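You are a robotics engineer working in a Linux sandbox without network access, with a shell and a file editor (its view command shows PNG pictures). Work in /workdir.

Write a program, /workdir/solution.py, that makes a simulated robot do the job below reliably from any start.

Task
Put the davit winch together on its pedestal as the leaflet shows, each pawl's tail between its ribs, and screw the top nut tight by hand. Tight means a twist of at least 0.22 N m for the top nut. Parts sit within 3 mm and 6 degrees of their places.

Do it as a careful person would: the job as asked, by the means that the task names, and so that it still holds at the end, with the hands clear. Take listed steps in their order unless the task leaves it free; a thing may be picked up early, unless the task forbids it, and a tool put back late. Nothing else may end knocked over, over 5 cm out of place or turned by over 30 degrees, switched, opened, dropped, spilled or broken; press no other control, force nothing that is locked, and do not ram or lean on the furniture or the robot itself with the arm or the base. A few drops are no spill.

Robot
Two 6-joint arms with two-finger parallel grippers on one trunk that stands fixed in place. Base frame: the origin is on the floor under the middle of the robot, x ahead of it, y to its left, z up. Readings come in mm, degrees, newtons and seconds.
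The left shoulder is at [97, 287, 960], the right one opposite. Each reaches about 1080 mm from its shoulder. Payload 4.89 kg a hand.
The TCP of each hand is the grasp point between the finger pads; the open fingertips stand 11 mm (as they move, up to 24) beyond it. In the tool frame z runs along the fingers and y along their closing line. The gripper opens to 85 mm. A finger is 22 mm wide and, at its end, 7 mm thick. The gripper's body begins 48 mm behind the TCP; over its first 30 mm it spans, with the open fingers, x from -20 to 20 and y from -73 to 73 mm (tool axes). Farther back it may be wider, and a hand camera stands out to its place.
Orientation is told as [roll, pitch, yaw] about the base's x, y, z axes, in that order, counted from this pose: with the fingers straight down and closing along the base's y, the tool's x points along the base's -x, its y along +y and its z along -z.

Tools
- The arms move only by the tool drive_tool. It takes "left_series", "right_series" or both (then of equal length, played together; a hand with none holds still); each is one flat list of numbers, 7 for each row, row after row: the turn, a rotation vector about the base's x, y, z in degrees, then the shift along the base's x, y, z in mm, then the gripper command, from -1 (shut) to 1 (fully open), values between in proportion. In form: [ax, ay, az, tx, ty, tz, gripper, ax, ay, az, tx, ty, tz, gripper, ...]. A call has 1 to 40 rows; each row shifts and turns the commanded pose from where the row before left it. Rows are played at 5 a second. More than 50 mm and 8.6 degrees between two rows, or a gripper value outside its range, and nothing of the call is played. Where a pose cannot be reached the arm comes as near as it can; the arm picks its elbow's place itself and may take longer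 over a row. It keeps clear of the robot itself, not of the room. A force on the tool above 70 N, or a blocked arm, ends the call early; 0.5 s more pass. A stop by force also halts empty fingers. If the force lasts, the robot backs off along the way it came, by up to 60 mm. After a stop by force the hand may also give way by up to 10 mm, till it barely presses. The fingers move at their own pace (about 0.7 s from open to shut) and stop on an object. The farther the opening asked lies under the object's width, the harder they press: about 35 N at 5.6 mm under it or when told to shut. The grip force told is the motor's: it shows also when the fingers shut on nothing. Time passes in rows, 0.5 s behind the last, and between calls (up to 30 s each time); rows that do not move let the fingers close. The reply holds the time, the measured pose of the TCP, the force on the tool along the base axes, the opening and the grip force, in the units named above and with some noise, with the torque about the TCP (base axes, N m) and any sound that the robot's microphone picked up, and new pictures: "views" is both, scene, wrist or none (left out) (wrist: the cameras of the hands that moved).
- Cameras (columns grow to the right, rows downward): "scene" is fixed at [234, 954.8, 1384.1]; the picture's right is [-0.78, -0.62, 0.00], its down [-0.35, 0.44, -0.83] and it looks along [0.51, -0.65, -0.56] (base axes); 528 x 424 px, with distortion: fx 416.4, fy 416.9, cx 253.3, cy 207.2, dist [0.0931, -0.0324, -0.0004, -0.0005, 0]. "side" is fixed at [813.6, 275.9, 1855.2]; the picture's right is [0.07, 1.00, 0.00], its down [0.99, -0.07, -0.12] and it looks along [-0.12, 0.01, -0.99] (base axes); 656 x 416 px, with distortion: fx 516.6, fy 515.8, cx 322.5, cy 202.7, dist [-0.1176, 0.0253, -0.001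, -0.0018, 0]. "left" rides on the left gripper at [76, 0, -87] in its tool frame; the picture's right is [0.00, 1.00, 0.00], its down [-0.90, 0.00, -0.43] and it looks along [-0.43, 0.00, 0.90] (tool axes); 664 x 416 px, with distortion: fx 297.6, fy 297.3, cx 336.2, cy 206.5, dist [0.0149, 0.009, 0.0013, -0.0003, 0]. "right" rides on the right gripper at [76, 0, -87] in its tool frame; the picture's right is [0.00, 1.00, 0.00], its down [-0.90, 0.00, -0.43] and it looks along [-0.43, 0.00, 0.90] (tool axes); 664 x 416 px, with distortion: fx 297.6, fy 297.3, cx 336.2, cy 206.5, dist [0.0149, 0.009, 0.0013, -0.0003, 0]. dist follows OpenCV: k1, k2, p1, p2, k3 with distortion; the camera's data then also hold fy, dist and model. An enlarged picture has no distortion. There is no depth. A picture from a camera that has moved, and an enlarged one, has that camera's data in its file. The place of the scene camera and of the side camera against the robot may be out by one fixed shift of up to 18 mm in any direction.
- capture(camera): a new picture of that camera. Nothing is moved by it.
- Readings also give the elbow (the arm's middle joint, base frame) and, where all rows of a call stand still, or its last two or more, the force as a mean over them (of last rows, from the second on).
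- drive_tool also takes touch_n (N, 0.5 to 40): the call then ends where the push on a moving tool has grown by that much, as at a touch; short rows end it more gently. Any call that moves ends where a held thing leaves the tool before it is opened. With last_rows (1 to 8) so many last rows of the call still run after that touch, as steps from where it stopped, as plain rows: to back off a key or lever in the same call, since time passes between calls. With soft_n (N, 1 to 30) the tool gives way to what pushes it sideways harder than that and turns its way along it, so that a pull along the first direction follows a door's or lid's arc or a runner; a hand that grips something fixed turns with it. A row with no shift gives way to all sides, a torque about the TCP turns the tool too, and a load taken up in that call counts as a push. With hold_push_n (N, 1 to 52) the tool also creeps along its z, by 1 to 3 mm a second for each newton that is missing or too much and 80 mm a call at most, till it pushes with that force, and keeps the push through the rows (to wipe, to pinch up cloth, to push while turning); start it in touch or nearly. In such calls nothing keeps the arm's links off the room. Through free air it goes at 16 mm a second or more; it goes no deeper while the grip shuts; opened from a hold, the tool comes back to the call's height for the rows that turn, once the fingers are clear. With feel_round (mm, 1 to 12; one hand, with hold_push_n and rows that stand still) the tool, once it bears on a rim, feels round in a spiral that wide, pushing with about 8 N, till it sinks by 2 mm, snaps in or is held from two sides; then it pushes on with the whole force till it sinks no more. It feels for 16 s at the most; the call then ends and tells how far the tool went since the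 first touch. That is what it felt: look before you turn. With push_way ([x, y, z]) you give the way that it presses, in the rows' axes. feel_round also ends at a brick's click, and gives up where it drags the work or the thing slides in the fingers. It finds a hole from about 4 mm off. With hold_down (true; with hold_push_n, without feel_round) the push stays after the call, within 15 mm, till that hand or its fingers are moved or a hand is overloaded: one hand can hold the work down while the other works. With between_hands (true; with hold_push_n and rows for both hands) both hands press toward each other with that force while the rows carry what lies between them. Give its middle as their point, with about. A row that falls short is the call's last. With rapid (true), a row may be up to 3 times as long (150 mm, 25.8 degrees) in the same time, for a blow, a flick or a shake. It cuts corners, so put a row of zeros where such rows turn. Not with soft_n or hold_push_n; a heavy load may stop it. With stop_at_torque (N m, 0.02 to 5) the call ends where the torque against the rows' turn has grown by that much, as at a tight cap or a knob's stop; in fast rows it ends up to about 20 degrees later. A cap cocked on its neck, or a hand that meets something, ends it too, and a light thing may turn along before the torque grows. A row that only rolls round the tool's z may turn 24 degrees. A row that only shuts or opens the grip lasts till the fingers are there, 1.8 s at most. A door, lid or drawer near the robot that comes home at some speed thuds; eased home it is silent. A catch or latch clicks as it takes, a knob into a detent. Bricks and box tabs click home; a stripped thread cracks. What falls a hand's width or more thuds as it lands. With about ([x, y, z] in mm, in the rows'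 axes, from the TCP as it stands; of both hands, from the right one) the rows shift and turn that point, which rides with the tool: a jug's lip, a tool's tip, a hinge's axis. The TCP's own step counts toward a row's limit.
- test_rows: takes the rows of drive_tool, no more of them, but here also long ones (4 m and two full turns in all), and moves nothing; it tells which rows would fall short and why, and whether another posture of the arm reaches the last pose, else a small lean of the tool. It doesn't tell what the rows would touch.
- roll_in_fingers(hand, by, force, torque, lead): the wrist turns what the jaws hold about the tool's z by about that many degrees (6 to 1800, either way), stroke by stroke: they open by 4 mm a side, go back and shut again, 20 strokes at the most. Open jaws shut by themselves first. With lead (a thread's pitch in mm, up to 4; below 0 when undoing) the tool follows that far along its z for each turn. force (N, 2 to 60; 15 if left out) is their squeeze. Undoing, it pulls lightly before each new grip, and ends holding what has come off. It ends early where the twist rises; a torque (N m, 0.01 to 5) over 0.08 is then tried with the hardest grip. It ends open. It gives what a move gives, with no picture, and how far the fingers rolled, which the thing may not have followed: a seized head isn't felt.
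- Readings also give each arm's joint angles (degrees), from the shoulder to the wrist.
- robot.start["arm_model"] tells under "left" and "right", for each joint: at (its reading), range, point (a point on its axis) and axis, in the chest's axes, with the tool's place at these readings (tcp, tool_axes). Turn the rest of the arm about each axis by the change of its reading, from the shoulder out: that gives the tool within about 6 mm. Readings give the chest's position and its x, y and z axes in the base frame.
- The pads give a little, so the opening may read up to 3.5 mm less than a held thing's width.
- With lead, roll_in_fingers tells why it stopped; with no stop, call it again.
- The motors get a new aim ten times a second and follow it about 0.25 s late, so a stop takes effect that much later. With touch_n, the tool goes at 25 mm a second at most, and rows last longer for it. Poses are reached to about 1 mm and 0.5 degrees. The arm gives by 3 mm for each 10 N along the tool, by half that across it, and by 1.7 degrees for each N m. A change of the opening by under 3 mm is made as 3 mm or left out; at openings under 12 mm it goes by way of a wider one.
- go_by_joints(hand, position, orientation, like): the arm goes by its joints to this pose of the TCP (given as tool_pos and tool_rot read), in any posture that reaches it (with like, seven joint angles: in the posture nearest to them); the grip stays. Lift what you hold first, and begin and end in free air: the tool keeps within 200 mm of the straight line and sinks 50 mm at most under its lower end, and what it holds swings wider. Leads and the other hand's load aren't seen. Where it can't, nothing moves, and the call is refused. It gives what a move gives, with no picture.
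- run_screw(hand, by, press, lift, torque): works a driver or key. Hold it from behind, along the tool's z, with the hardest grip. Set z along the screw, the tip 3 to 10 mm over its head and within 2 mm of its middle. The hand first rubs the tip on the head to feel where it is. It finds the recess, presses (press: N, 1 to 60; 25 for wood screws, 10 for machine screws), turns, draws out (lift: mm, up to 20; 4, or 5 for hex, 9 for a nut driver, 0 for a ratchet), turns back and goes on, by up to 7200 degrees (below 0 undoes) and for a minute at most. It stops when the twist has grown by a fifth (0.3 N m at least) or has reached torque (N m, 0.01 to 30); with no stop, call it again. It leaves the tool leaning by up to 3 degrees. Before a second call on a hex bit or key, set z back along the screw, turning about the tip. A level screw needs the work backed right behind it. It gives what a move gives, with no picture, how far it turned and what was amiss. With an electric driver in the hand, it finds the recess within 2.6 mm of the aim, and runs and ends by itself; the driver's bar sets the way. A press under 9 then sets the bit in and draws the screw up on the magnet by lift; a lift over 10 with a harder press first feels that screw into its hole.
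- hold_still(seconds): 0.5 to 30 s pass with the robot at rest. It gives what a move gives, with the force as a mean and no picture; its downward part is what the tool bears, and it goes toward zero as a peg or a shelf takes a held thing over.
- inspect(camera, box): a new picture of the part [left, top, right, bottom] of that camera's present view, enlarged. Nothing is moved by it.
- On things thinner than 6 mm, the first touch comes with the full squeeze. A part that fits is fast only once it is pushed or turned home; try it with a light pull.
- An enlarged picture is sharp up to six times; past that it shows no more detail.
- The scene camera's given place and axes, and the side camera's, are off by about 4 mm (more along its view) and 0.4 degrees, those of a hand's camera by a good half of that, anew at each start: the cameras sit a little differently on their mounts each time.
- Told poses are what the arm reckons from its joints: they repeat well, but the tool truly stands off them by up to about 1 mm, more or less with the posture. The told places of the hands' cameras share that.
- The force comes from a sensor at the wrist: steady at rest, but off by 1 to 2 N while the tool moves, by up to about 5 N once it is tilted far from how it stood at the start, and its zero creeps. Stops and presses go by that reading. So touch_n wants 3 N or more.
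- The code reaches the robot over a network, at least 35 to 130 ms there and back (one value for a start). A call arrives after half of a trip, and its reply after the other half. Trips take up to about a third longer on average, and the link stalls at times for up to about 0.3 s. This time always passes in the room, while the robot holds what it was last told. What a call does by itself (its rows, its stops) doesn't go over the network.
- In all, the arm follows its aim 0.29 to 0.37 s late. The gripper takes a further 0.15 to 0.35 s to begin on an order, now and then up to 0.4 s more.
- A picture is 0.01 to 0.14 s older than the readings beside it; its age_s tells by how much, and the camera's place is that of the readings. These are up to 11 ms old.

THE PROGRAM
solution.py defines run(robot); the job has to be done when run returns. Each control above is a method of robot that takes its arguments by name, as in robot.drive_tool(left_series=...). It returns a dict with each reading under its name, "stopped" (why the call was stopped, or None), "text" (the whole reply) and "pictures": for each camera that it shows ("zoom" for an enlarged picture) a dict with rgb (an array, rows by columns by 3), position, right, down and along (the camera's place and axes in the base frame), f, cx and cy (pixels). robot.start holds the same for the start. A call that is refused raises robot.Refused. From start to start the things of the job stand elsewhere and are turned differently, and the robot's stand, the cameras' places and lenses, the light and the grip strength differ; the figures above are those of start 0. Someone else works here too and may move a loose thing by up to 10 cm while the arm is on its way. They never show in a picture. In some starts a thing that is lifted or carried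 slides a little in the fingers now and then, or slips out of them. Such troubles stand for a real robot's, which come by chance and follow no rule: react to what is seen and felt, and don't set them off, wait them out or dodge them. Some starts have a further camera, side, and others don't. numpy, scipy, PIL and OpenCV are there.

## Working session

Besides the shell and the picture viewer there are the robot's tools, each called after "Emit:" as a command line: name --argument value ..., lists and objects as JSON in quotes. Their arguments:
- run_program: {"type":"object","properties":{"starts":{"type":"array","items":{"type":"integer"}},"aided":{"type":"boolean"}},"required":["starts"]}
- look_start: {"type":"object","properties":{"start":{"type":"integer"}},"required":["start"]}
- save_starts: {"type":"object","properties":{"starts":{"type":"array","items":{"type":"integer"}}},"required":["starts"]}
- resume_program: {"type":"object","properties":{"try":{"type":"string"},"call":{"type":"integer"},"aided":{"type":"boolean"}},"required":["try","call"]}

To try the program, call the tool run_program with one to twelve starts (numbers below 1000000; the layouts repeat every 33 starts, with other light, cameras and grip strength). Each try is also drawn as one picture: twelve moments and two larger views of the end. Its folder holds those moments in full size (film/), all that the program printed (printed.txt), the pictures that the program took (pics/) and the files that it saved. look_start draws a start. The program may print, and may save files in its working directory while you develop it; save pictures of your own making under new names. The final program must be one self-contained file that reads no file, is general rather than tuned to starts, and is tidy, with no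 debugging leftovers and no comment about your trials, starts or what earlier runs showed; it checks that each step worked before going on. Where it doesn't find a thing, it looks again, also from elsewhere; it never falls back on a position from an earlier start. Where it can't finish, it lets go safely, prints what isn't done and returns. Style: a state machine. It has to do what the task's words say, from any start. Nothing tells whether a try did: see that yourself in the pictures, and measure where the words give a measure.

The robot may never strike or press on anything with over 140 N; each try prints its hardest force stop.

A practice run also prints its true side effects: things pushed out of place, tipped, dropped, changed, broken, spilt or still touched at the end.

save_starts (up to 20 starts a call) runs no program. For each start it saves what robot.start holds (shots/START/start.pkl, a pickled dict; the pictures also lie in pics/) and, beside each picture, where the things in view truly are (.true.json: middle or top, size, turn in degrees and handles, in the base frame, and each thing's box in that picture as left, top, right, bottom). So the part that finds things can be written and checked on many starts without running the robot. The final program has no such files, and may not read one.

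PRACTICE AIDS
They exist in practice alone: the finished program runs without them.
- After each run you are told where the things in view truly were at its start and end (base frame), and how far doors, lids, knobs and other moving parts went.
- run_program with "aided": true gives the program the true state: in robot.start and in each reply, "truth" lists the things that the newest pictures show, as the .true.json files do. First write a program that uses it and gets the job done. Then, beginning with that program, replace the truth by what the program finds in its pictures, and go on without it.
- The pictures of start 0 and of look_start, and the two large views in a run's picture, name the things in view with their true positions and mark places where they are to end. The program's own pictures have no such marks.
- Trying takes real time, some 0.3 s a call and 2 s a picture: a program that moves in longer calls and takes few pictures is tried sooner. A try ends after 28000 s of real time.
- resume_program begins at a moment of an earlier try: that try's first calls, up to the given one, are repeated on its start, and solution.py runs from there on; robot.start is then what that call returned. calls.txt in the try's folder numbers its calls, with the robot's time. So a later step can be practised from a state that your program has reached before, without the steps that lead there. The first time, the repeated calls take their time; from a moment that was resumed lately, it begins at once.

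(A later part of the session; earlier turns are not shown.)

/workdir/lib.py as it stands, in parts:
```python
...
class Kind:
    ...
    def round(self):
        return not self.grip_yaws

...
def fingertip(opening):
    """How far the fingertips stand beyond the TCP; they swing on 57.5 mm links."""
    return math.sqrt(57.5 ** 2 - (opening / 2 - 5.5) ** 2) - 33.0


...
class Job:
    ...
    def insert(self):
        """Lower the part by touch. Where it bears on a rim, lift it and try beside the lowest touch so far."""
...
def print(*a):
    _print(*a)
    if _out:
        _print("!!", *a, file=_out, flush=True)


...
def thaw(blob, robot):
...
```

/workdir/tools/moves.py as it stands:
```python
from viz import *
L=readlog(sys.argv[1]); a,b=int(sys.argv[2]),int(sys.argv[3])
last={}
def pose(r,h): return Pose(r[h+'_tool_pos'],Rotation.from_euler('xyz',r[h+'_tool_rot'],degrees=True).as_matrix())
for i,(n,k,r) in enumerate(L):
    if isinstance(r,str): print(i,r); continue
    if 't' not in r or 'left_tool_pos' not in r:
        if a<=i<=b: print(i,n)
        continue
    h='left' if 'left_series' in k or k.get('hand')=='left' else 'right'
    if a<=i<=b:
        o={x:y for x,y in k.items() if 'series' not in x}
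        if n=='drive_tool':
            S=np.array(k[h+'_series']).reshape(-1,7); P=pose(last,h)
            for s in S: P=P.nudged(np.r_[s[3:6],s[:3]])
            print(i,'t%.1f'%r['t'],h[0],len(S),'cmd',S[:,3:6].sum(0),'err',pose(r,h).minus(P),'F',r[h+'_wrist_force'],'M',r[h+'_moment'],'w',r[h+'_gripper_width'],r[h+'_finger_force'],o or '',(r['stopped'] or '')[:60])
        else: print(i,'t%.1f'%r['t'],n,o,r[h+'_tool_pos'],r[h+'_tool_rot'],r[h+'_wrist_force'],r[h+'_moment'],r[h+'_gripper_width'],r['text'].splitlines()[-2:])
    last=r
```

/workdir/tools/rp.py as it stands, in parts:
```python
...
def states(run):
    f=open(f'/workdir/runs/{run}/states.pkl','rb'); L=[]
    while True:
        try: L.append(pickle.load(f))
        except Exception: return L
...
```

```bash
cd /workdir/tools; python3 moves.py 033_start4 255 318 | cut -c1-230; ls ../runs/033_start4/film | head -30
```

```text
255 t593.9 l 10 cmd [ 95.64 205.28 -69.48] err [-0.14  0.02  0.28 -0.07  0.12  0.07] F [1.2, -0.4, 0.0] M [0.06, 0.16, -0.06] w 55.6 0.0  
256 inspect
257 t596.0 l 3 cmd [0. 0. 0.] err [ 0.   0.1 -0.1  0.   0.   0. ] F [1.3, -0.5, 0.0] M [0.05, 0.18, -0.07] w 85.2 0.0  
258 t600.0 l 16 cmd [-27.67 -41.32 -91.4 ] err [ 0.47 -1.08  1.3  -0.18 -0.13 -0.03] F [-0.6, 0.5, 0.1] M [-0.05, -0.06, -0.03] w 85.2 0.1  
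259 inspect
260 t602.3 l 6 cmd [-1.78  3.58 -2.35] err [-0.02  1.12  0.15 -0.06  0.29  0.03] F [-0.7, 0.3, -0.3] M [-0.03, -0.11, 0.0] w 85.2 0.1  
261 t603.5 l 3 cmd [ 0.02 -1.12 -0.15] err [-0.82 -0.28 -1.05  0.    0.    0.  ] F [-0.5, 0.3, -0.1] M [-0.03, -0.06, -0.01] w 85.2 0.1  
262 t604.8 l 3 cmd [0.49 0.17 0.63] err [ 0.91  0.23 -0.03  0.    0.    0.  ] F [-0.4, 0.3, -0.3] M [-0.03, -0.07, 0.0] w 85.2 0.1  
263 t606.1 l 3 cmd [-0.35 -0.07  0.27] err [ 0.25 -0.03  0.73  0.    0.    0.  ] F [-0.2, 0.3, 0.0] M [-0.03, -0.03, -0.01] w 85.2 0.0  
264 t607.4 l 3 cmd [-0.29 -0.01 -0.33] err [-0.51 -0.29 -0.17  0.    0.    0.  ] F [-0.8, 0.1, 0.0] M [-0.01, -0.09, 0.01] w 85.2 0.0  
265 t611.0 l 22 cmd [ 22.11   3.19 -44.36] err [-21.81  -2.89   2.56   0.28  -0.17   0.04] F [-0.1, -0.3, 1.6] M [0.07, -0.03, -0.01] w 85.2 0.0 {'touch_n': 5.0} stopped in row 16 (left hand): the force on the tool changed
266 t613.5 l 8 cmd [-93.73 -26.04  78.41] err [ 0.03  0.14 -0.01 -0.06 -0.02 -0.18] F [-0.4, -0.4, -0.7] M [0.09, -0.1, 0.04] w 85.2 0.0  
267 inspect
268 t616.2 l 8 cmd [ 97.45  24.16 -36.36] err [ 0.25 -0.36 -0.54  0.29 -0.21  0.2 ] F [-0.4, 0.2, 0.2] M [-0.01, -0.03, 0.01] w 85.2 0.1  
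269 inspect
270 t618.3 l 4 cmd [-2.77 -1.16  1.56] err [ 0.17  0.16  0.34 -0.17  0.17 -0.32] F [-1.1, 0.2, -0.3] M [-0.01, -0.15, -0.02] w 85.2 0.1  
271 t622.0 l 22 cmd [ 20.95   5.98 -45.26] err [-21.25  -6.18   0.36  -0.2    0.27   0.08] F [-0.7, 0.2, -0.3] M [-0.03, -0.11, -0.01] w 85.2 0.0 {'touch_n': 5.0} stopped in row 16 (left hand): the force on the tool changed
272 t624.3 l 7 cmd [-94.85 -22.91  78.47] err [ 0.25  0.01 -0.77  0.23 -0.35  0.25] F [-0.7, -0.1, -0.7] M [0.04, -0.13, 0.0] w 85.2 0.0  
273 inspect
274 t627.1 l 8 cmd [ 94.79  24.74 -34.58] err [-0.19 -0.64  0.18 -0.08 -0.17  0.22] F [-0.3, 0.3, -0.2] M [-0.04, -0.04, 0.0] w 85.2 0.2  
275 inspect
276 t628.8 l 3 cmd [ 3.13 -0.24  0.6 ] err [ 0.37  0.64 -0.   -0.16  0.34 -0.25] F [-0.6, 0.1, 0.1] M [-0.01, -0.07, 0.0] w 85.2 0.0  
277 t630.1 l 3 cmd [-0.22 -0.38  0.  ] err [-0.38  0.18  0.1   0.    0.    0.  ] F [-0.7, 0.3, 0.1] M [-0.03, -0.08, 0.0] w 85.2 0.1  
278 t631.4 l 3 cmd [ 0.14 -0.26 -0.06] err [ 0.06 -0.64 -0.14  0.    0.    0.  ] F [-0.8, 0.1, -0.1] M [-0.01, -0.11, 0.0] w 85.2 0.1  
279 t632.6 l 3 cmd [0.02 0.28 0.06] err [-0.02 -0.28 -0.16  0.    0.    0.  ] F [-0.5, 0.3, 0.1] M [-0.03, -0.07, -0.01] w 85.2 0.0  
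280 t633.9 l 3 cmd [0.02 0.28 0.12] err [-0.22  0.42  0.88  0.    0.    0.  ] F [-0.8, 0.2, 0.2] M [0.0, -0.09, 0.01] w 85.2 0.1  
281 t637.7 l 22 cmd [ 21.46   5.52 -45.65] err [-20.46  -5.92   1.35   0.15  -0.09  -0.18] F [-0.4, -0.2, 2.5] M [0.07, 0.01, 0.01] w 85.2 0.1 {'touch_n': 5.0} stopped in row 16 (left hand): the force on the tool changed
282 t640.2 l 8 cmd [-82.67 -19.66  97.72] err [-0.33  0.36 -2.12 -0.12 -0.14 -0.13] F [-0.8, -0.3, -0.6] M [0.07, -0.12, 0.01] w 85.2 0.1  
283 inspect
284 t642.6 l 6 cmd [ 80.01  19.15 -52.4 ] err [-0.31 -0.05 -0.4   0.26  0.09  0.24] F [-0.4, 0.3, 0.3] M [-0.04, -0.03, 0.0] w 85.2 0.1  
285 inspect
286 t644.4 l 3 cmd [0.24 0.38 0.48] err [ 0.86 -0.08  0.32 -0.29 -0.19 -0.1 ] F [-0.6, 0.2, 0.1] M [-0.02, -0.07, 0.0] w 85.2 0.1  
287 t645.6 l 3 cmd [-0.52  0.05 -0.19] err [-0.68  0.75  0.09  0.    0.    0.  ] F [-0.4, 0.0, -0.1] M [0.02, -0.06, 0.01] w 85.2 0.0  
288 t646.9 l 3 cmd [ 0.2  -0.43 -0.13] err [ 0.2  -0.67  0.13  0.    0.    0.  ] F [-0.5, 0.2, 0.4] M [-0.03, -0.06, -0.01] w 85.2 0.1  
289 t651.1 l 22 cmd [ 21.32   5.56 -45.03] err [-15.92  -3.97   0.03   0.5    0.11   0.11] F [-0.6, 0.0, 0.3] M [0.03, -0.05, 0.01] w 85.2 0.2 {'touch_n': 5.0} stopped in row 18 (left hand): the force on the tool changed
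290 t653.6 l 8 cmd [-84.3  -20.81  99.14] err [-0.1  -0.09 -0.84 -0.37  0.21 -0.16] F [-0.4, -0.2, -0.5] M [0.05, -0.09, 0.01] w 85.2 0.0  
291 inspect
292 t656.1 l 6 cmd [ 82.74  19.91 -53.22] err [-0.04  0.59 -0.18  0.2  -0.27 -0.12] F [-0.9, 0.1, 0.2] M [-0.01, -0.11, 0.01] w 85.2 0.2  
293 inspect
294 t658.0 l 4 cmd [-2.55 -0.08 -2.32] err [ 0.25 -0.42  0.12 -0.01  0.27  0.15] F [-0.6, 0.0, -0.1] M [0.01, -0.09, 0.01] w 85.2 0.1  
295 t659.3 l 3 cmd [-0.15  0.25 -0.07] err [ 0.25 -0.25  0.17 -0.02  0.1   0.  ] F [-0.5, 0.3, -0.2] M [-0.03, -0.09, -0.01] w 85.2 0.0  
296 t660.6 l 3 cmd [-0.21  0.25 -0.13] err [ 0.41 -0.25  0.13  0.    0.    0.  ] F [-0.7, 0.2, 0.1] M [-0.02, -0.08, 0.0] w 85.2 0.1  
297 t661.9 l 3 cmd [-0.33  0.25 -0.13] err [-0.47 -0.35  0.13  0.    0.    0.  ] F [-0.8, 0.0, 0.0] M [0.01, -0.09, 0.01] w 85.2 0.1  
298 t663.1 l 3 cmd [ 0.15  0.31 -0.13] err [-0.25  0.49 -0.17  0.    0.    0.  ] F [-0.7, 0.0, -0.3] M [0.02, -0.11, 0.01] w 85.2 0.0  
299 t666.5 l 21 cmd [ 21.8    4.59 -44.71] err [-21.    -4.89   2.31  -0.25  -0.2    0.15] F [-1.3, -0.3, 0.4] M [0.04, -0.08, 0.03] w 85.2 0.1 {'touch_n': 5.0} stopped in row 14 (left hand): the force on the tool changed
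300 t668.8 l 7 cmd [-89.25 -22.78  79.77] err [ 0.05  0.58  0.43 -0.22 -0.16 -0.11] F [-0.8, -0.2, -0.5] M [0.04, -0.13, 0.02] w 85.2 0.1  
301 inspect
302 t671.4 l 7 cmd [ 90.68  19.17 -32.58] err [ 0.02 -0.37 -0.12  0.07  0.21  0.01] F [-0.7, -0.1, -0.2] M [0.02, -0.1, 0.0] w 85.2 0.1  
303 inspect
304 t680.8 l 40 cmd [ 6.51 14.48 -0.74] err [ 2.29  1.02  1.04 -0.19 -0.02 -0.09] F [-0.1, 0.2, -0.1] M [-0.04, -0.02, -0.01] w 85.2 0.0  
305 t682.5 l 5 cmd [ 0.5   1.11 -0.06] err [-0.6  -0.21  0.06  0.13 -0.1   0.11] F [0.0, 0.3, -0.1] M [-0.04, 0.01, -0.01] w 85.2 0.1  
306 t683.8 l 3 cmd [-1.69 -0.8  -1.09] err [-0.01  0.1  -0.31 -0.    0.   -0.1 ] F [0.2, 0.1, 0.0] M [-0.02, 0.03, -0.01] w 85.2 0.0  
307 t688.2 l 21 cmd [ 19.94  -9.42 -44.64] err [-9.04  4.32  0.44 -0.21 -0.12 -0.14] F [0.2, -0.5, 0.6] M [-0.05, 0.03, 0.0] w 85.2 0.3 {'touch_n': 5.0} stopped in row 20 (left hand): the force on the tool changed
308 t690.8 l 8 cmd [-81.89  50.76  98.88] err [-0.51  0.14 -0.18  0.15  0.26  0.  ] F [1.4, 0.3, -0.9] M [-0.06, 0.09, -0.11] w 85.2 0.0  
309 inspect
310 t693.6 l 7 cmd [ 80.04 -38.03 -54.92] err [ 0.36 -0.47 -0.28  0.07  0.08  0.19] F [1.5, 0.0, -0.3] M [0.0, 0.17, -0.09] w 85.2 0.1  
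311 inspect
312 t695.6 l 3 cmd [-0.42  0.57  0.56] err [ 0.22  0.63 -0.56  0.    0.    0.  ] F [1.6, 0.1, -0.7] M [-0.06, 0.15, -0.12] w 85.2 0.1  
313 t696.8 l 3 cmd [-0.13 -0.38  0.34] err [0.13 0.18 0.66 0.   0.   0.  ] F [1.9, 0.1, -0.8] M [-0.06, 0.17, -0.13] w 85.2 0.1  
314 t698.1 l 3 cmd [-0.13 -0.26 -0.26] err [ 0.13 -0.54  0.16  0.    0.    0.  ] F [1.6, 0.0, -0.5] M [-0.04, 0.16, -0.12] w 85.2 0.1  
315 t703.2 l 22 cmd [ 15.19 -15.33 -45.23] err [-1.19  0.13 -0.17  0.02 -0.03  0.09] F [0.6, 0.9, 0.0] M [-0.06, 0.15, -0.08] w 85.2 0.1 {'touch_n': 5.0} 
316 t704.9 l 3 cmd [0. 0. 0.] err [ 0.6  -0.8   0.9  -0.07 -0.07  0.  ] F [-0.4, -0.7, 2.2] M [-0.07, 0.15, -0.14] w 81.1 21.0  
317 t706.4 l 4 cmd [ 0.  0. 25.] err [-0.1   0.1  -1.9   0.07  0.07 -0.  ] F [1.8, 0.2, -1.3] M [-0.08, 0.14, -0.18] w 81.1 22.2  
318 t709.3 l 11 cmd [-111.67 -186.5    89.57] err [-0.33  0.3   0.53  0.15 -0.05 -0.25] F [2.3, 0.1, -0.6] M [-0.03, 0.25, -0.19] w 81.1 22.2  
00_0s.png
01_31s.png
02_64s.png
03_98s.png
04_134s.png
05_179s.png
06_226s.png
07_296s.png
08_375s.png
09_492s.png
10_613s.png
11_727s.png
```

```bash
cd /workdir; for r in runs/033_start*; do echo == $r; grep -A7 "GRASP [lu].* jaw" $r/trace.txt | grep -v "^\[.*\(RECOVER\|CHOOSE\|INSPECT\)\|pedestal\|guide\|((" | sed 's/stopped in row \([0-9]*\).*/stop \1/; s/  */ /g' | cut -c1-110 | grep "lean\|held\|miss" | awk '{printf "%s | ", $0} /held/ {print ""}' | sed 's/cost [0-9.]* drop [0-9.]*//; s/\[0\.[0-9 .]*\] | $//' | cut -c1-200; done
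```

```text
== runs/033_start10
 left lean 10.00   |  miss [ 0.06 0.62 0.17 0.18 0.1 -0.13] (-0.50 -0.10 0.60) None |  held 0.92 [ -0.7 -0.09 -1.05 0.66 -18.61 0.31] 
 left lean 20.00   |  miss [-0.33 0.17 0.39 -0.15 -0.35 -0.36] (-1.40 -0.40 0.40) None |  held 0.93 [-0.07 -0.02 -0.21 -0.01 -0.07 -0. ] 
== runs/033_start17
 left lean 10.00   |  miss [-0.13 0.18 0.38 0.18 -0.06 -0.46] (-0.40 -0.60 -0.50) None |  held 0.93 [ -0.61 0. -1.06 -0.94 -18.65 -0.45] 
 left lean 20.00   |  miss [ 0.28 -0.55 -0.18 0.07 -0.03 0.04] (-0.10 0.20 -0.90) None |  held 0.90 [ 0.64 -0.69 -0.36 0.2 -0.56 0.07] 
== runs/033_start2
 left lean 20.00   |  miss [ 0.18 0.72 0.87 0.07 0.05 -0.02] (1.20 1.00 -1.00) None |  held 0.99 [ 0.31 -0.19 -0.43 0.33 -0.02 0.12] 
 left lean 20.00   |  miss [ 0.15 -0.36 0.32 -0.24 0.1 0.1 ] (1.20 -0.30 -0.20) None |  held 0.93 [ 0.13 0.37 -0.33 -0.17 -0.31 -0.06] 
== runs/033_start20
== runs/033_start21
 left lean 10.00   |  miss [ 0.79 0.14 0.25 -0.28 0.24 0.17] (-0.30 0.60 -0.70) None |  held 0.91 [ -0.77 0.5 -0.96 -1.08 -17.5 -0.52] 
 left lean 10.00   |  miss [-0.34 0.4 0.25 0.06 0.25 0.04] (0.70 0.00 0.20) None |  held 0.95 [ 0.85 -0.45 -1.24 0.84 -11.54 0.31] 
== runs/033_start28
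 left lean 10.00   |  miss [ 0.38 -0.09 0.13 -0.07 0.06 0.07] (0.10 -0.90 0.50) None |  held 0.88 [ -1.47 -0.55 -1.15 2.45 -21.24 1.31] 
 left lean 0.00   |  miss [-0.42 0.02 0.85 0.24 0.17 0.23] (0.50 0.20 0.50) None |  held 0.93 [ -0.88 -0.07 -0. -2.4 -19.36 -0.72] 
== runs/033_start32
 left lean 10.00   |  miss [-0.24 -0.19 0.93 0.22 0.04 -0.06] (0.00 0.80 -0.10) None |  held 0.91 [ -0.91 0.12 -1.52 0.28 -16.86 0.12] 
 left lean 20.00   |  miss [ 0.39 -0.34 0.76 0.19 -0.08 -0.24] (0.30 0.00 -0.80) None |  held 0.92 [ 0.01 -0.56 -0.25 0.02 0.05 0.01] 
== runs/033_start4
 left lean 20.00   |  miss [21.81 2.89 -2.56 -0.28 0.17 -0.04] (-0.10 -0.30 1.60) stop 16 |  left lean 30.00 cost 0.55 drop 0.00  |  miss [21.25 6.18 -0.36 0.2 -0.27 -0.08] (-0.70 0.20 -0.30) stop 16 
== runs/033_start6
 left lean 10.00   |  miss [ 0.04 -0.09 0.41 0.3 -0.18 0.04] (0.70 0.20 -0.20) None |  held 0.89 [ -0.69 0.09 -0.49 -2.33 -18.24 -1.1 ] 
 left lean 20.00   |  miss [ 0.42 0.16 0.2 -0.03 -0.05 0.06] (1.20 0.60 0.20) None |  held 0.91 [ 0.13 -0.34 0.05 -0.08 0.12 -0.03] 
== runs/033_start7
 left lean 20.00   |  miss [-0.03 -0.03 0.17 -0.11 -0.01 0.08] (-0.70 0.10 -1.00) None |  held 0.88 [ 0.1 -0.6 -0.26 0.67 0.46 0.24] 
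 left lean 20.00   |  miss [ 0.1 -0.8 0.01 0.12 0.18 0.07] (-1.20 -0.80 -1.40) None |  held 0.88 [ 0.6 -0.34 -0.18 0.35 -0.2 0.13] 
== runs/033_start8
 left lean 10.00   |  miss [-0.61 0.32 0.75 0. 0.14 0.05] (1.10 0.00 -1.10) None |  left lean 0.00 cost 0.85 drop 0.00  |  miss [-0.29 -0.29 0.73 0.15 -0.09 0.05] (-0.20 -0.60 -1.00) None |  held 0.89
 left lean 0.00   |  miss [ 0.32 -0.88 0.49 -0.08 -0.03 0.09] (0.00 0.00 -1.00) None |  held 0.98 [ -0.47 0.55 -0.98 1.38 -13.55 0.28] 
== runs/033_start9
 left lean 20.00   |  miss [-0.27 -1.03 0.94 0.07 0.03 0.05] (-0.10 0.60 0.10) None |  held 0.90 [ 0.31 0.4 -0.08 0.08 -0.09 0.03] 
 left lean 10.00   |  miss [-0.81 0.41 0.17 -0.1 -0.13 0.12] (0.10 0.50 0.50) None |  held 0.94 [ -0.43 0.98 -0.9 -0.92 -15.11 -0.39] 
```

```bash
cd /workdir; for r in runs/033_start* runs/026_start1; do echo == $r; awk '/ALIGN drum/{f=1} /CHOOSE lower jaw/{f=0} f' $r/trace.txt | grep "held\|short\|pressed\|sits\|seat\|!!" | sed 's/stopped in row \([0-9]*\).*/stop \1/; s/  */ /g' | cut -c1-120; done
```

```text
== runs/033_start10
 held 0.86 [ 0.16 0.37 -0.92 -1.05 -0.02 2.71] [0.12 0.07 0.42 0.07 0.08 2.43]
 seat [-0.24 -0.1 0.21 0. -0. -0.05]
 short [ 0.59 -0.01 58.61] [ 0.29 0.59 16.81 -0. 0.1 -0.03] (0.10 0.50 -1.40) stop 17
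 pressed [ 0.89 -0.71 0.41 0.28 -0.54 -0.03] (-3.40 1.70 24.70) None
 sits 0.88 [ 0.17 -0.61 0.82 -0.26 1.07 1.82]
== runs/033_start17
 held 0.88 [ 0.5 -0.13 -0.7 0.55 -0.04 -2.15] [0.12 0.05 0.43 0.07 0.08 2.33]
 seat [-0.48 0.28 0.26 -0. 0. -0.05]
 short [-0.16 -0.5 58.51] [ 0.04 -0.5 0.71 0.13 -0.01 0. ] (-0.30 0.80 -3.10) stop 22
 sits 0.87 [-0.24 -0.05 -0.5 -0.09 0.44 -1.14]
== runs/033_start2
 held 0.83 [ 1.14 0.15 -1.18 1.32 2.01 -3.04] [0.14 0.07 0.47 0.09 0.09 2.11]
 seat [-0.51 -0.26 0.19 -0. 0. -0.01]
 short [-0.55 0.54 58.9 ] [-0.55 0.44 16.8 -0.15 0.21 0. ] (2.20 0.60 -3.70) stop 17
 pressed [ 0.45 0.34 0.2 0.12 -0.43 0. ] (-1.30 2.60 23.10) None
 sits 0.88 [-0.01 -0.28 -0.04 -0. 0.42 1.16]
== runs/033_start20
== runs/033_start21
 held 0.85 [ 0.37 0.45 -0.26 0.91 0.01 -2.44] [0.11 0.08 0.43 0.07 0.08 2.29]
 seat [-0.54 -0.04 0.36 0. -0. -0.02]
 short [-0.49 0.2 59.11] [-0.39 0.4 14.71 0.05 -0.25 -0. ] (-0.20 2.20 -3.40) stop 18
 pressed [ 0.31 -0.3 -0.39 0.25 -0.84 0.03] (-0.50 4.20 20.60) None
 sits 0.88 [-0.04 -0.26 -0.31 -0.18 0.47 0.61]
== runs/033_start28
 held 0.87 [ 0.64 -0.21 -0.45 -0.98 1.02 2.96] [0.14 0.08 0.48 0.08 0.08 2.1 ]
 seat [ 0.12 -0.26 0.39 -0. 0. -0.03]
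 short [-0.4 0.01 59.29] [ 0.2 0.21 13.59 0.19 -0.29 0.03] (1.10 -0.80 -2.40) stop 18
 pressed [ 0. 0.01 -1.31 0.36 -0.66 -0.17] (-2.50 0.30 25.10) None
 sits 0.92 [-0.25 -0.11 -0.27 0.18 0.42 -0.67]
== runs/033_start32
 held 0.86 [ 0.36 -0.2 -0.98 1.14 0.06 -3.12] [0.14 0.07 0.48 0.07 0.08 2.16]
 seat [-0.23 -1. 0.05 -0. 0. -0.11]
 short [ 0.31 0.62 59.08] [-0.09 0.52 16.88 -0.28 0.21 -0.03] (0.40 -0.20 -6.20) stop 18
 pressed [ 0.31 0.52 -0.52 -0.18 -0.6 0.4 ] (-0.90 1.80 20.50) None
 sits 0.87 [-0.27 -0.19 -0.52 -0.01 0.37 -1.8 ]
== runs/033_start4
 held 0.83 [ 0.03 0.19 -0.34 0.89 0.1 -2.8 ] [0.14 0.05 0.44 0.07 0.08 2.2 ]
 seat [ 0.57 -0.07 0.08 0. -0. -0.02]
 short [-0.38 0.66 58.98] [-0.48 0.46 16.68 -0.12 -0.28 0.07] (-0.10 -0.60 -1.90) stop 17
 pressed [ 0.82 0.16 3.48 -0.13 -0.38 -0.03] (1.90 -1.30 -1.50) stop 14
 short [ 1.42 -0.14 7.08] [ 1.52 0.16 3.68 -0.12 -0.08 -0.03] (-2.20 0.30 -4.20) stop 5
 pressed [ 1.42 -0.04 3.18 -0.23 -0.77 -0.17] (-1.30 -0.20 -3.30) stop 8
 short [1.62 0.16 6.28] [ 1.52 0.06 3.18 -0.1 0.42 -0.23] (-1.30 -0.60 -3.30) stop 6
 pressed [ 1.62 -0.04 1.28 0.17 -0.09 -0.13] (-4.80 0.00 24.20) None
 sits 0.81 [ 0.27 -0.03 3.47 0.54 1.89 -4.24]
 sits 0.83 [ 0.88 -0.2 1.67 1.12 1.12 -0.08]
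== runs/033_start6
 held 0.87 [ 0.71 0.24 -1.14 -1.23 1.49 3.04] [0.15 0.07 0.47 0.09 0.08 2.12]
 seat [ 0.24 0.74 -0.06 0. -0. -0.02]
 short [-0.39 -0.22 58.81] [-0.59 0.38 15.11 0.02 -0.06 -0.03] (0.30 -0.40 -5.30) stop 17
 pressed [ 0.21 -0.32 -0.29 0.04 -0.82 0.27] (-2.20 2.10 18.20) None
 sits 0.87 [-0. -0.5 -0.04 -0.15 0.36 -1.02]
== runs/033_start7
 held 0.85 [ 0.57 0.3 -0.51 0.84 0.07 -2.66] [0.13 0.05 0.45 0.07 0.08 2.27]
 seat [-0.05 0.51 0.37 -0. 0. 0.02]
 short [-0.14 -0.25 59.1 ] [ 0.36 0.15 13.7 0.08 -0.2 0.04] (-1.10 1.70 -2.80) stop 18
 pressed [ 0.36 -0.05 -0.6 -0.22 -1.07 -0.03] (0.00 2.80 18.30) None
 sits 0.84 [ 0.01 -0.05 0.05 -0.06 0.49 -1.39]
== runs/033_start8
 held 0.87 [ 0.45 0.36 -0.41 -0.57 1.97 1.99] [0.11 0.05 0.34 0.11 0.09 2.65]
 seat [-0.13 0.24 -0.25 -0. 0. -0.01]
 short [-0.41 -0.1 59.34] [-0.21 -0. 15.54 0.27 -0.1 -0.01] (-1.10 -0.80 -2.50) stop 18
 pressed [-0.21 -0.4 -0.56 0.29 -0.51 0.06] (-4.20 0.40 19.60) None
 sits 0.86 [-0.27 -0.13 -0.3 0.09 -0.56 1.89]
== runs/033_start9
 held 0.83 [ 0.67 -0.11 -1.16 -1. 0.09 2.65] [0.14 0.04 0.46 0.07 0.08 2.14]
 seat [-0.29 -0.21 0.25 -0. -0. 0.03]
 short [ 0.43 0. 58.53] [ 0.43 0.5 13.23 -0.11 0.13 0.03] (0.20 0.90 -1.10) stop 18
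 pressed [ 1.03 -0.3 1.13 -0.06 -0.87 0.03] (-4.20 2.10 25.50) None
 sits 0.89 [-0.04 -0.33 1.12 -0.17 1.35 1.53]
== runs/026_start1
```

```bash
cd /workdir/tools; cat > /tmp/a.py <<'E'
import sys; sys.path.insert(0,'/workdir/tools')
from rp import *
import glob,os
for run in sorted(glob.glob('/workdir/runs/033_*')):
    run=os.path.basename(run); S=states(run); out=[]
    class R: pass
    for k,e in enumerate(S[:-1]):
        if e[2] in('ALIGN',) and S[k-1][2]=='GRASP' or (run=='033_start4' and e[2]=='RECOVER' and S[k-1][2]=='GRASP'):
            job=thaw(e[4],None); g=job.grip; kind=job.part.kind
            tip=fingertip(kind.width)
            c=g.hold@np.array([(x,0,tip) for x in(-11,11)])
            out.append('%s:%d/%.1f/%.1f'%(kind.name[:5],round(math.degrees(math.asin(g.hold.R[2,0]))),c[:,2].min(),job.arm.width-kind.width))
    print(run,' '.join(out))
E
python3 /tmp/a.py
```

```text
033_start10 bush:20/0.5/0.1 bush:20/0.3/0.1 gear:20/0.2/0.0 gear:20/1.0/0.0 pawl:20/2.7/-0.2 pawl:0/3.7/-0.2 washe:40/-5.7/0.0 beari:30/0.9/-1.3 space:30/0.7/-1.3 beari:30/1.0/0.0 drum:20/0.3/-0.5 lower:10/-2.7/0.0 strip:0/2.0/0.0 upper:20/-3.2/-1.3 washe:30/-2.9/-1.6 feede:30/-3.2/-1.7 shaft:30/-1.1/-0.1 top n:0/2.4/-0.5
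033_start17 bush:20/0.1/-0.4 bush:20/0.5/-0.4 gear:30/0.6/0.0 gear:20/0.5/0.0 pawl:20/3.5/-0.1 pawl:0/3.5/-0.1 washe:40/-3.2/0.0 beari:30/1.6/-0.8 space:40/1.1/-0.8 beari:20/2.1/-0.8 drum:20/0.5/0.0 lower:10/-3.0/-0.4 strip:10/-1.2/-0.4 upper:20/-2.5/-0.4 washe:10/-0.4/-0.4 feede:20/-3.6/-0.4 shaft:20/-1.3/-0.2 top n:0/2.0/-0.2
033_start2 bush:20/-0.0/-0.7 bush:20/-0.1/0.0 gear:20/-1.8/0.0 gear:20/0.8/0.0 pawl:20/3.1/0.0 pawl:0/3.3/0.0 washe:40/-5.6/0.0 beari:30/0.7/0.2 space:30/0.6/-0.2 beari:19/1.3/0.2 beari:20/0.2/-1.4 drum:20/0.3/-0.9 lower:20/-3.5/-0.1 strip:10/-1.9/-0.4 upper:20/-3.0/-1.3 washe:20/-2.8/0.0 feede:30/-3.1/-0.2 shaft:30/-0.9/0.0 top n:0/1.2/-1.1
033_start20 bush:20/0.8/-0.7 bush:20/0.7/-0.1 gear:20/0.5/-0.1 gear:20/0.9/-0.1
033_start21 bush:20/0.3/-0.4 bush:20/-0.5/-1.1 gear:20/-1.4/0.0 gear:30/-0.1/0.0 pawl:20/3.5/-0.1 pawl:0/3.6/-0.1 washe:40/-3.5/-0.8 beari:30/0.6/-0.1 space:30/1.0/0.1 beari:20/-0.3/-1.2 drum:20/0.3/0.0 lower:10/-5.7/-0.4 strip:0/-1.5/-0.4 upper:10/-3.1/-1.8 washe:10/-0.7/-1.5 feede:20/-2.6/-0.4 feede:20/-2.9/-0.4 shaft:10/-1.9/-0.2 top n:0/0.9/-1.4
033_start28 bush:20/-0.2/-1.3 bush:20/-0.1/-0.5 gear:20/1.4/-0.1 gear:20/1.9/-0.1 pawl:20/3.1/-0.1 pawl:0/3.1/-0.1 washe:40/-5.9/0.1 beari:30/0.6/-0.5 space:30/0.6/-1.1 beari:20/0.8/-0.5 drum:20/1.1/-0.3 lower:10/-0.8/-1.3 strip:20/-1.5/-0.1 upper:0/-0.3/-0.8 washe:10/-1.1/-1.7 feede:30/-3.4/-0.4 shaft:20/-2.1/-0.3 top n:0/1.4/-1.0
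033_start32 bush:20/0.1/-0.1 bush:20/-0.5/-0.4 gear:30/0.1/0.0 gear:20/-1.1/0.0 pawl:20/3.5/-0.2 pawl:0/3.3/-0.2 washe:40/-3.7/-1.2 beari:30/0.4/0.0 space:30/1.2/0.1 beari:20/-0.5/-0.4 drum:20/1.3/-0.9 lower:10/1.9/0.0 strip:10/-1.0/-0.5 upper:20/-3.5/0.0 washe:10/-1.3/-1.6 feede:20/-2.6/-0.4 shaft:10/-0.8/-0.2 top n:0/2.1/-0.5
033_start4 bush:20/0.8/-0.3 bush:20/2.2/-0.1 gear:20/1.1/0.0 gear:20/1.8/0.0 pawl:20/3.6/-0.1 pawl:0/3.5/-0.1 washe:40/-3.0/-1.2 beari:30/3.6/-1.1 space:40/3.3/-1.2 beari:20/3.0/0.0 drum:20/1.1/-0.8 lower:20/-3.0/1.2 lower:30/-3.0/1.2 lower:20/-3.0/1.2 lower:20/-3.0/1.2 lower:30/-6.0/1.2 lower:20/-1.0/1.2 lower:40/-2.3/-2.9
033_start6 bush:20/0.3/-0.3 bush:20/0.3/0.0 gear:20/0.5/0.0 gear:20/1.3/0.0 pawl:20/3.4/-0.2 pawl:0/3.4/-0.2 washe:-30/-6.3/-0.5 beari:30/1.0/-0.4 space:30/0.9/-0.7 beari:20/-0.0/0.0 drum:20/1.0/-0.9 lower:10/-6.0/-1.2 strip:10/-1.6/-1.2 upper:20/-2.9/-0.5 washe:0/0.2/-1.6 feede:20/-2.8/-0.4 shaft:10/-0.4/-0.2 top n:0/1.6/-0.5
033_start7 bush:20/1.5/0.0 bush:20/1.0/0.0 gear:20/-0.7/0.0 gear:20/0.9/0.0 pawl:20/3.7/0.0 pawl:0/3.3/0.0 washe:40/-3.4/-1.5 beari:30/0.9/0.0 space:30/1.7/0.1 beari:20/1.1/0.0 drum:20/0.9/0.1 lower:20/0.3/-2.8 strip:0/-1.5/-2.1 upper:20/-2.5/-0.3 washe:10/-1.2/-1.2 feede:20/-3.0/-0.3 shaft:10/-0.8/-0.1 top n:0/1.8/-1.8
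033_start8 bush:20/0.5/-1.1 bush:20/0.2/-0.3 gear:20/0.7/-0.1 gear:20/1.1/-0.1 pawl:20/2.7/0.1 pawl:0/3.3/0.1 pawl:0/2.6/0.1 washe:40/-3.3/-1.8 beari:30/1.5/0.0 space:30/1.1/-0.3 beari:20/0.1/-0.4 drum:20/0.5/-0.4 lower:10/-1.5/-0.4 lower:0/-0.0/-0.4 lower:0/-0.2/-2.2
033_start9 bush:20/0.4/-1.3 bush:20/0.2/-0.4 gear:20/-0.8/-0.1 gear:30/0.7/-0.1 pawl:20/3.6/-0.1 pawl:0/3.1/-0.1 washe:40/-2.7/-0.9 beari:30/0.5/0.0 space:30/1.2/-0.8 beari:30/1.0/0.0 drum:20/1.2/-0.1 lower:20/-3.6/0.0 strip:10/-1.8/-1.9 upper:10/-0.9/-0.3 washe:20/-1.3/-0.3 feede:20/-0.8/-1.8 shaft:30/-0.9/-0.2 top n:0/3.8/-0.7
```

```bash
cd /workdir; awk '/GRASP gear/{n++} n>=2' runs/033_start20/trace.txt | sed 's/stopped in row \([0-9]*\).*/stop \1/; s/  */ /g' | cut -c1-170 | head -50; for r in runs/033_start*; do echo == $r; awk '/ALIGN gear/{f=1} /CHOOSE pawl/{f=0} f' $r/trace.txt | grep "short\|pressed\|sits" | sed 's/stopped in row \([0-9]*\).*/stop/; s/  */ /g; s/(.*)//' | cut -c1-80; done
```

```text
[104] t244 GRASP gear
 right lean 20.00 cost 1.28 drop 0.00 
 miss [ 0.19 0.15 0.43 -0.14 -0.28 -0.38] (-0.80 -0.50 0.50) None
 width 30.70 26.70 (-0.40 -0.30 0.90)
 width 30.70 (0.00 -0.80 -0.60)
[107] t252 ALIGN gear
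 held 0.84 [ 0.26 -0.09 -0.38 -0.22 -0.34 0.06] [0.11 0.11 0.31 0.38 0.37 0.2 ]
 pedestal 0.83 [ 0.03 -0.12 0.67 0.03 -0.02 0.03] [-0.01 -0.04 0.25] noise 1.50
 seat [ 0.03 -0.15 0.65 0. 0. 0.03]
[110] t260 INSERT gear
 short [ 0.14 0.16 19.32] [-0.16 0.36 10.02 -0.26 -0.19 -0.01] (0.30 0.60 1.30) stop 11
 pressed [ 0.84 -0.04 -1.18 -0.12 -0.06 0.06] (0.10 1.50 2.20) stop 11
[118] t274 RELEASE gear
[120] t277 VERIFY gear
 pedestal 0.80 [ 0.2 -0.13 0.31 0.01 0. 0.05] [ 0.16 -0.05 -0.14] noise 1.58
 sits 0.89 [ 0.5 -0.64 2.44 -0.23 -0.18 0.26]
 pedestal 0.78 [ 0.11 -0.19 0.41 -0.03 0.04 -0.04] [ 0.05 -0.09 -0.01] noise 1.49
 sits 0.86 [ 0.65 0.05 2.6 -0.57 -0.18 0.3 ]
 pedestal 0.76 [ 0.14 -0.07 0.44 -0.01 -0.07 0.04] [0.07 0.05 0.02] noise 1.43
 sits 0.86 [-0.26 0.22 2.94 -0.72 -0.29 0.2 ]
!! VERIFY: the gear doesn't sit in its place
[127] t295 RECOVER gear
[127] t295 SEARCH gear
 ((0.50 gear [-19. -34. 9.] 0) (0.45 gear [-62. 7. 23.] 78) (0.29 gear [14. 23. 27.] 96) (0.19 gear [-39. -63. 24.] 96))
 ((0.57 gear [22. 13. 22.] 90) (0.56 gear [ 3. -34. 27.] 90) (0.35 gear [ -1. -49. 28.] 90) (0.30 gear [-57. -16. 25.] 84))
[131] t303 CHOOSE gear
[131] t303 INSPECT gear
 ((0.55 [ -8.03 -11.02 -4.33] 91.24) (0.55 [ -8.03 -11.02 -4.33] 91.24) (0.48 [-1.03 -3.42 2.2 ] 98.96))
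[133] t306 APPROACH gear
!! APPROACH: there is no way to grip the gear
[133] t306 RECOVER gear
[133] t306 CHOOSE gear
[133] t306 INSPECT gear
 ((0.67 [ 7.19 10.21 -1.76] 98.36) (0.64 [-2.71 -4.02 2.93] 85.82) (0.50 [ 5.34 7.92 -5.81] 100.37))
[135] t311 APPROACH gear
!! APPROACH: there is no way to grip the gear
[135] t311 RECOVER gear
[135] t311 CHOOSE gear
[135] t311 INSPECT gear
 ((0.45 [-5.5 -8.05 5.77] 93.47) (0.45 [-5.5 -8.05 5.77] 93.47))
[137] t316 APPROACH gear
!! APPROACH: there is no way to grip the gear
[137] t316 RECOVER gear
[137] t316 CHOOSE gear
[137] t316 INSPECT gear
 ((0.59 [ 6.26 7. -0.11] 96.66) (0.49 [-2.51 -2.15 -1.71] 94.84) (0.49 [-2.51 -2.15 -1.71] 94.84))
[139] t321 APPROACH gear
!! APPROACH: there is no way to grip the gear
[139] t321 RECOVER gear
[139] t321 CHOOSE gear
== runs/033_start10
 short [ 0.03 0.04 18.91] [ 0.43 0.14 1.21 -0.08 0.24 -0.03]  stop
 sits 0.96 [-0.49 0.74 0.07 -0.57 0.05 -7.2 ]
 short [ 0.06 -0.22 19.19] [0.76 0.18 0.69 0.04 0.01 0.01]  stop
 sits 0.93 [ 0.07 -0.62 0.74 0.38 -0.22 15.31]
== runs/033_start17
 short [ 0.29 -0.26 19.47] [-0.21 0.34 0.97 0.11 0.07 -0.05]  stop
 sits 0.96 [-0.2 0.73 0.39 -0.42 0.02 -7.48]
 short [ 0.03 -0.2 19.12] [ 0.53 0. 0.82 -0.04 0.01 0.1 ]  stop
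 sits 0.93 [ 0.46 -0.67 0.49 0.36 0.13 15.58]
== runs/033_start2
 short [ 0.07 0.13 17.84] [-0.83 -0.07 -0.36 0.06 -0.32 0. ]  None
 sits 0.97 [-0.6 0.72 0.42 -0.24 -0.11 -0.12]
 short [-0.35 0.24 19. ] [-0.05 -0.16 1.1 -0.07 -0.22 0.1 ]  stop
 sits 0.89 [-0.19 -0.78 0.76 0.39 -0.38 11.35]
== runs/033_start20
 short [ 0.32 -0.28 18.65] [ 0.42 -0.28 0.95 -0.06 0.23 -0.03]  stop
 sits 0.96 [ -0.31 0.44 0.67 -0.58 -0.27 -12.56]
 short [ 0.14 0.16 19.32] [-0.16 0.36 10.02 -0.26 -0.19 -0.01]  stop
 pressed [ 0.84 -0.04 -1.18 -0.12 -0.06 0.06]  stop
 sits 0.89 [ 0.5 -0.64 2.44 -0.23 -0.18 0.26]
 sits 0.86 [ 0.65 0.05 2.6 -0.57 -0.18 0.3 ]
 sits 0.86 [-0.26 0.22 2.94 -0.72 -0.29 0.2 ]
== runs/033_start21
 short [ 0.13 -0.04 16.6 ] [ 0.33 0.16 0.7 -0.06 -0.1 -0.03]  None
 sits 0.97 [-0.12 0.83 0.46 -0.26 -0.07 -5.85]
 short [-0.28 0.22 18.66] [-0.18 0.42 1.16 -0.29 -0.2 -0. ]  stop
 sits 0.94 [-0.03 -0.46 0.62 0.17 0.01 -0.24]
== runs/033_start28
 short [-0.07 0.21 19.73] [ 0.23 0.31 1.13 -0.21 0.02 -0.04]  stop
 sits 0.95 [ 0.25 0.66 0.69 -0.49 0.08 0.59]
 short [-0.22 -0.05 19.19] [0.08 0.05 1.09 0.02 0.11 0.04]  stop
 sits 0.92 [ -0.26 -0.33 1.03 0.18 0.12 -15.72]
== runs/033_start32
 short [ 0.32 -0.08 19.14] [ 0.12 0.22 0.64 0.21 -0. -0. ]  stop
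 sits 0.94 [ 0.2 0.53 0.58 -0.15 -0.08 -7.09]
 short [ 0.02 0.18 17. ] [-0.08 0.28 -0.7 -0.34 0.02 0.03]  None
 sits 0.92 [-0.11 -0.85 0.4 0.2 0.04 -7.98]
== runs/033_start4
 short [-0.16 0.04 19.36] [ 0.04 0.04 0.56 -0.13 -0.11 0.04]  stop
 sits 0.92 [ 0.17 0.42 0.8 -0.76 -0.05 15.45]
 short [-0.16 0.04 19.09] [ 0.14 0.24 -0.21 -0.25 -0.06 0.01]  None
 sits 0.94 [-0.11 -0.12 0.03 0.18 -0.03 -6.57]
== runs/033_start6
 short [-0.02 -0.01 18.96] [ 0.48 -0.21 1.06 0. 0.13 -0. ]  stop
 sits 0.96 [-0.27 0.74 0.96 -0.54 0.01 7.03]
 short [ 0.01 -0.17 18.84] [ 0.01 0.33 1.14 0.05 -0.04 0.07]  stop
 sits 0.91 [-0.1 -0.53 0.65 0.53 -0.01 6.93]
== runs/033_start7
 short [ 0.05 0.21 17.45] [ 0.15 0.11 0.15 -0.15 0.09 -0.03]  None
 sits 0.92 [ -0.06 0.79 0.51 -0.25 -0.04 -13.97]
 short [ 0.26 0.14 19.44] [ 0.46 0.34 0.74 -0.31 -0.05 -0. ]  stop
 sits 0.85 [ 0.44 -0.61 0.5 0.31 0.13 0.31]
== runs/033_start8
 short [ 0.13 0.34 19.37] [ 0.33 0.14 1.17 -0.03 0.25 0.03]  stop
 sits 0.96 [ -0.2 0.56 0.93 -0.44 0.23 -15.64]
 short [ 0.15 0.17 18.94] [0.05 0.17 0.94 0.03 0.24 0.1 ]  stop
 sits 0.93 [-0.3 -0.44 0.68 0.1 0.25 6.9 ]
== runs/033_start9
 short [ 0.14 0.33 16.84] [ 0.34 0.03 -0.16 -0.17 0.17 -0. ]  None
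 sits 0.96 [ 0.26 0.73 0.78 -0.27 0.02 6.3 ]
 short [-0.22 0.33 19.24] [-0.12 0.23 0.94 -0.13 -0.26 0.1 ]  stop
 sits 0.94 [ -0.11 -0.01 1.03 0.17 -0.34 -14.71]
```

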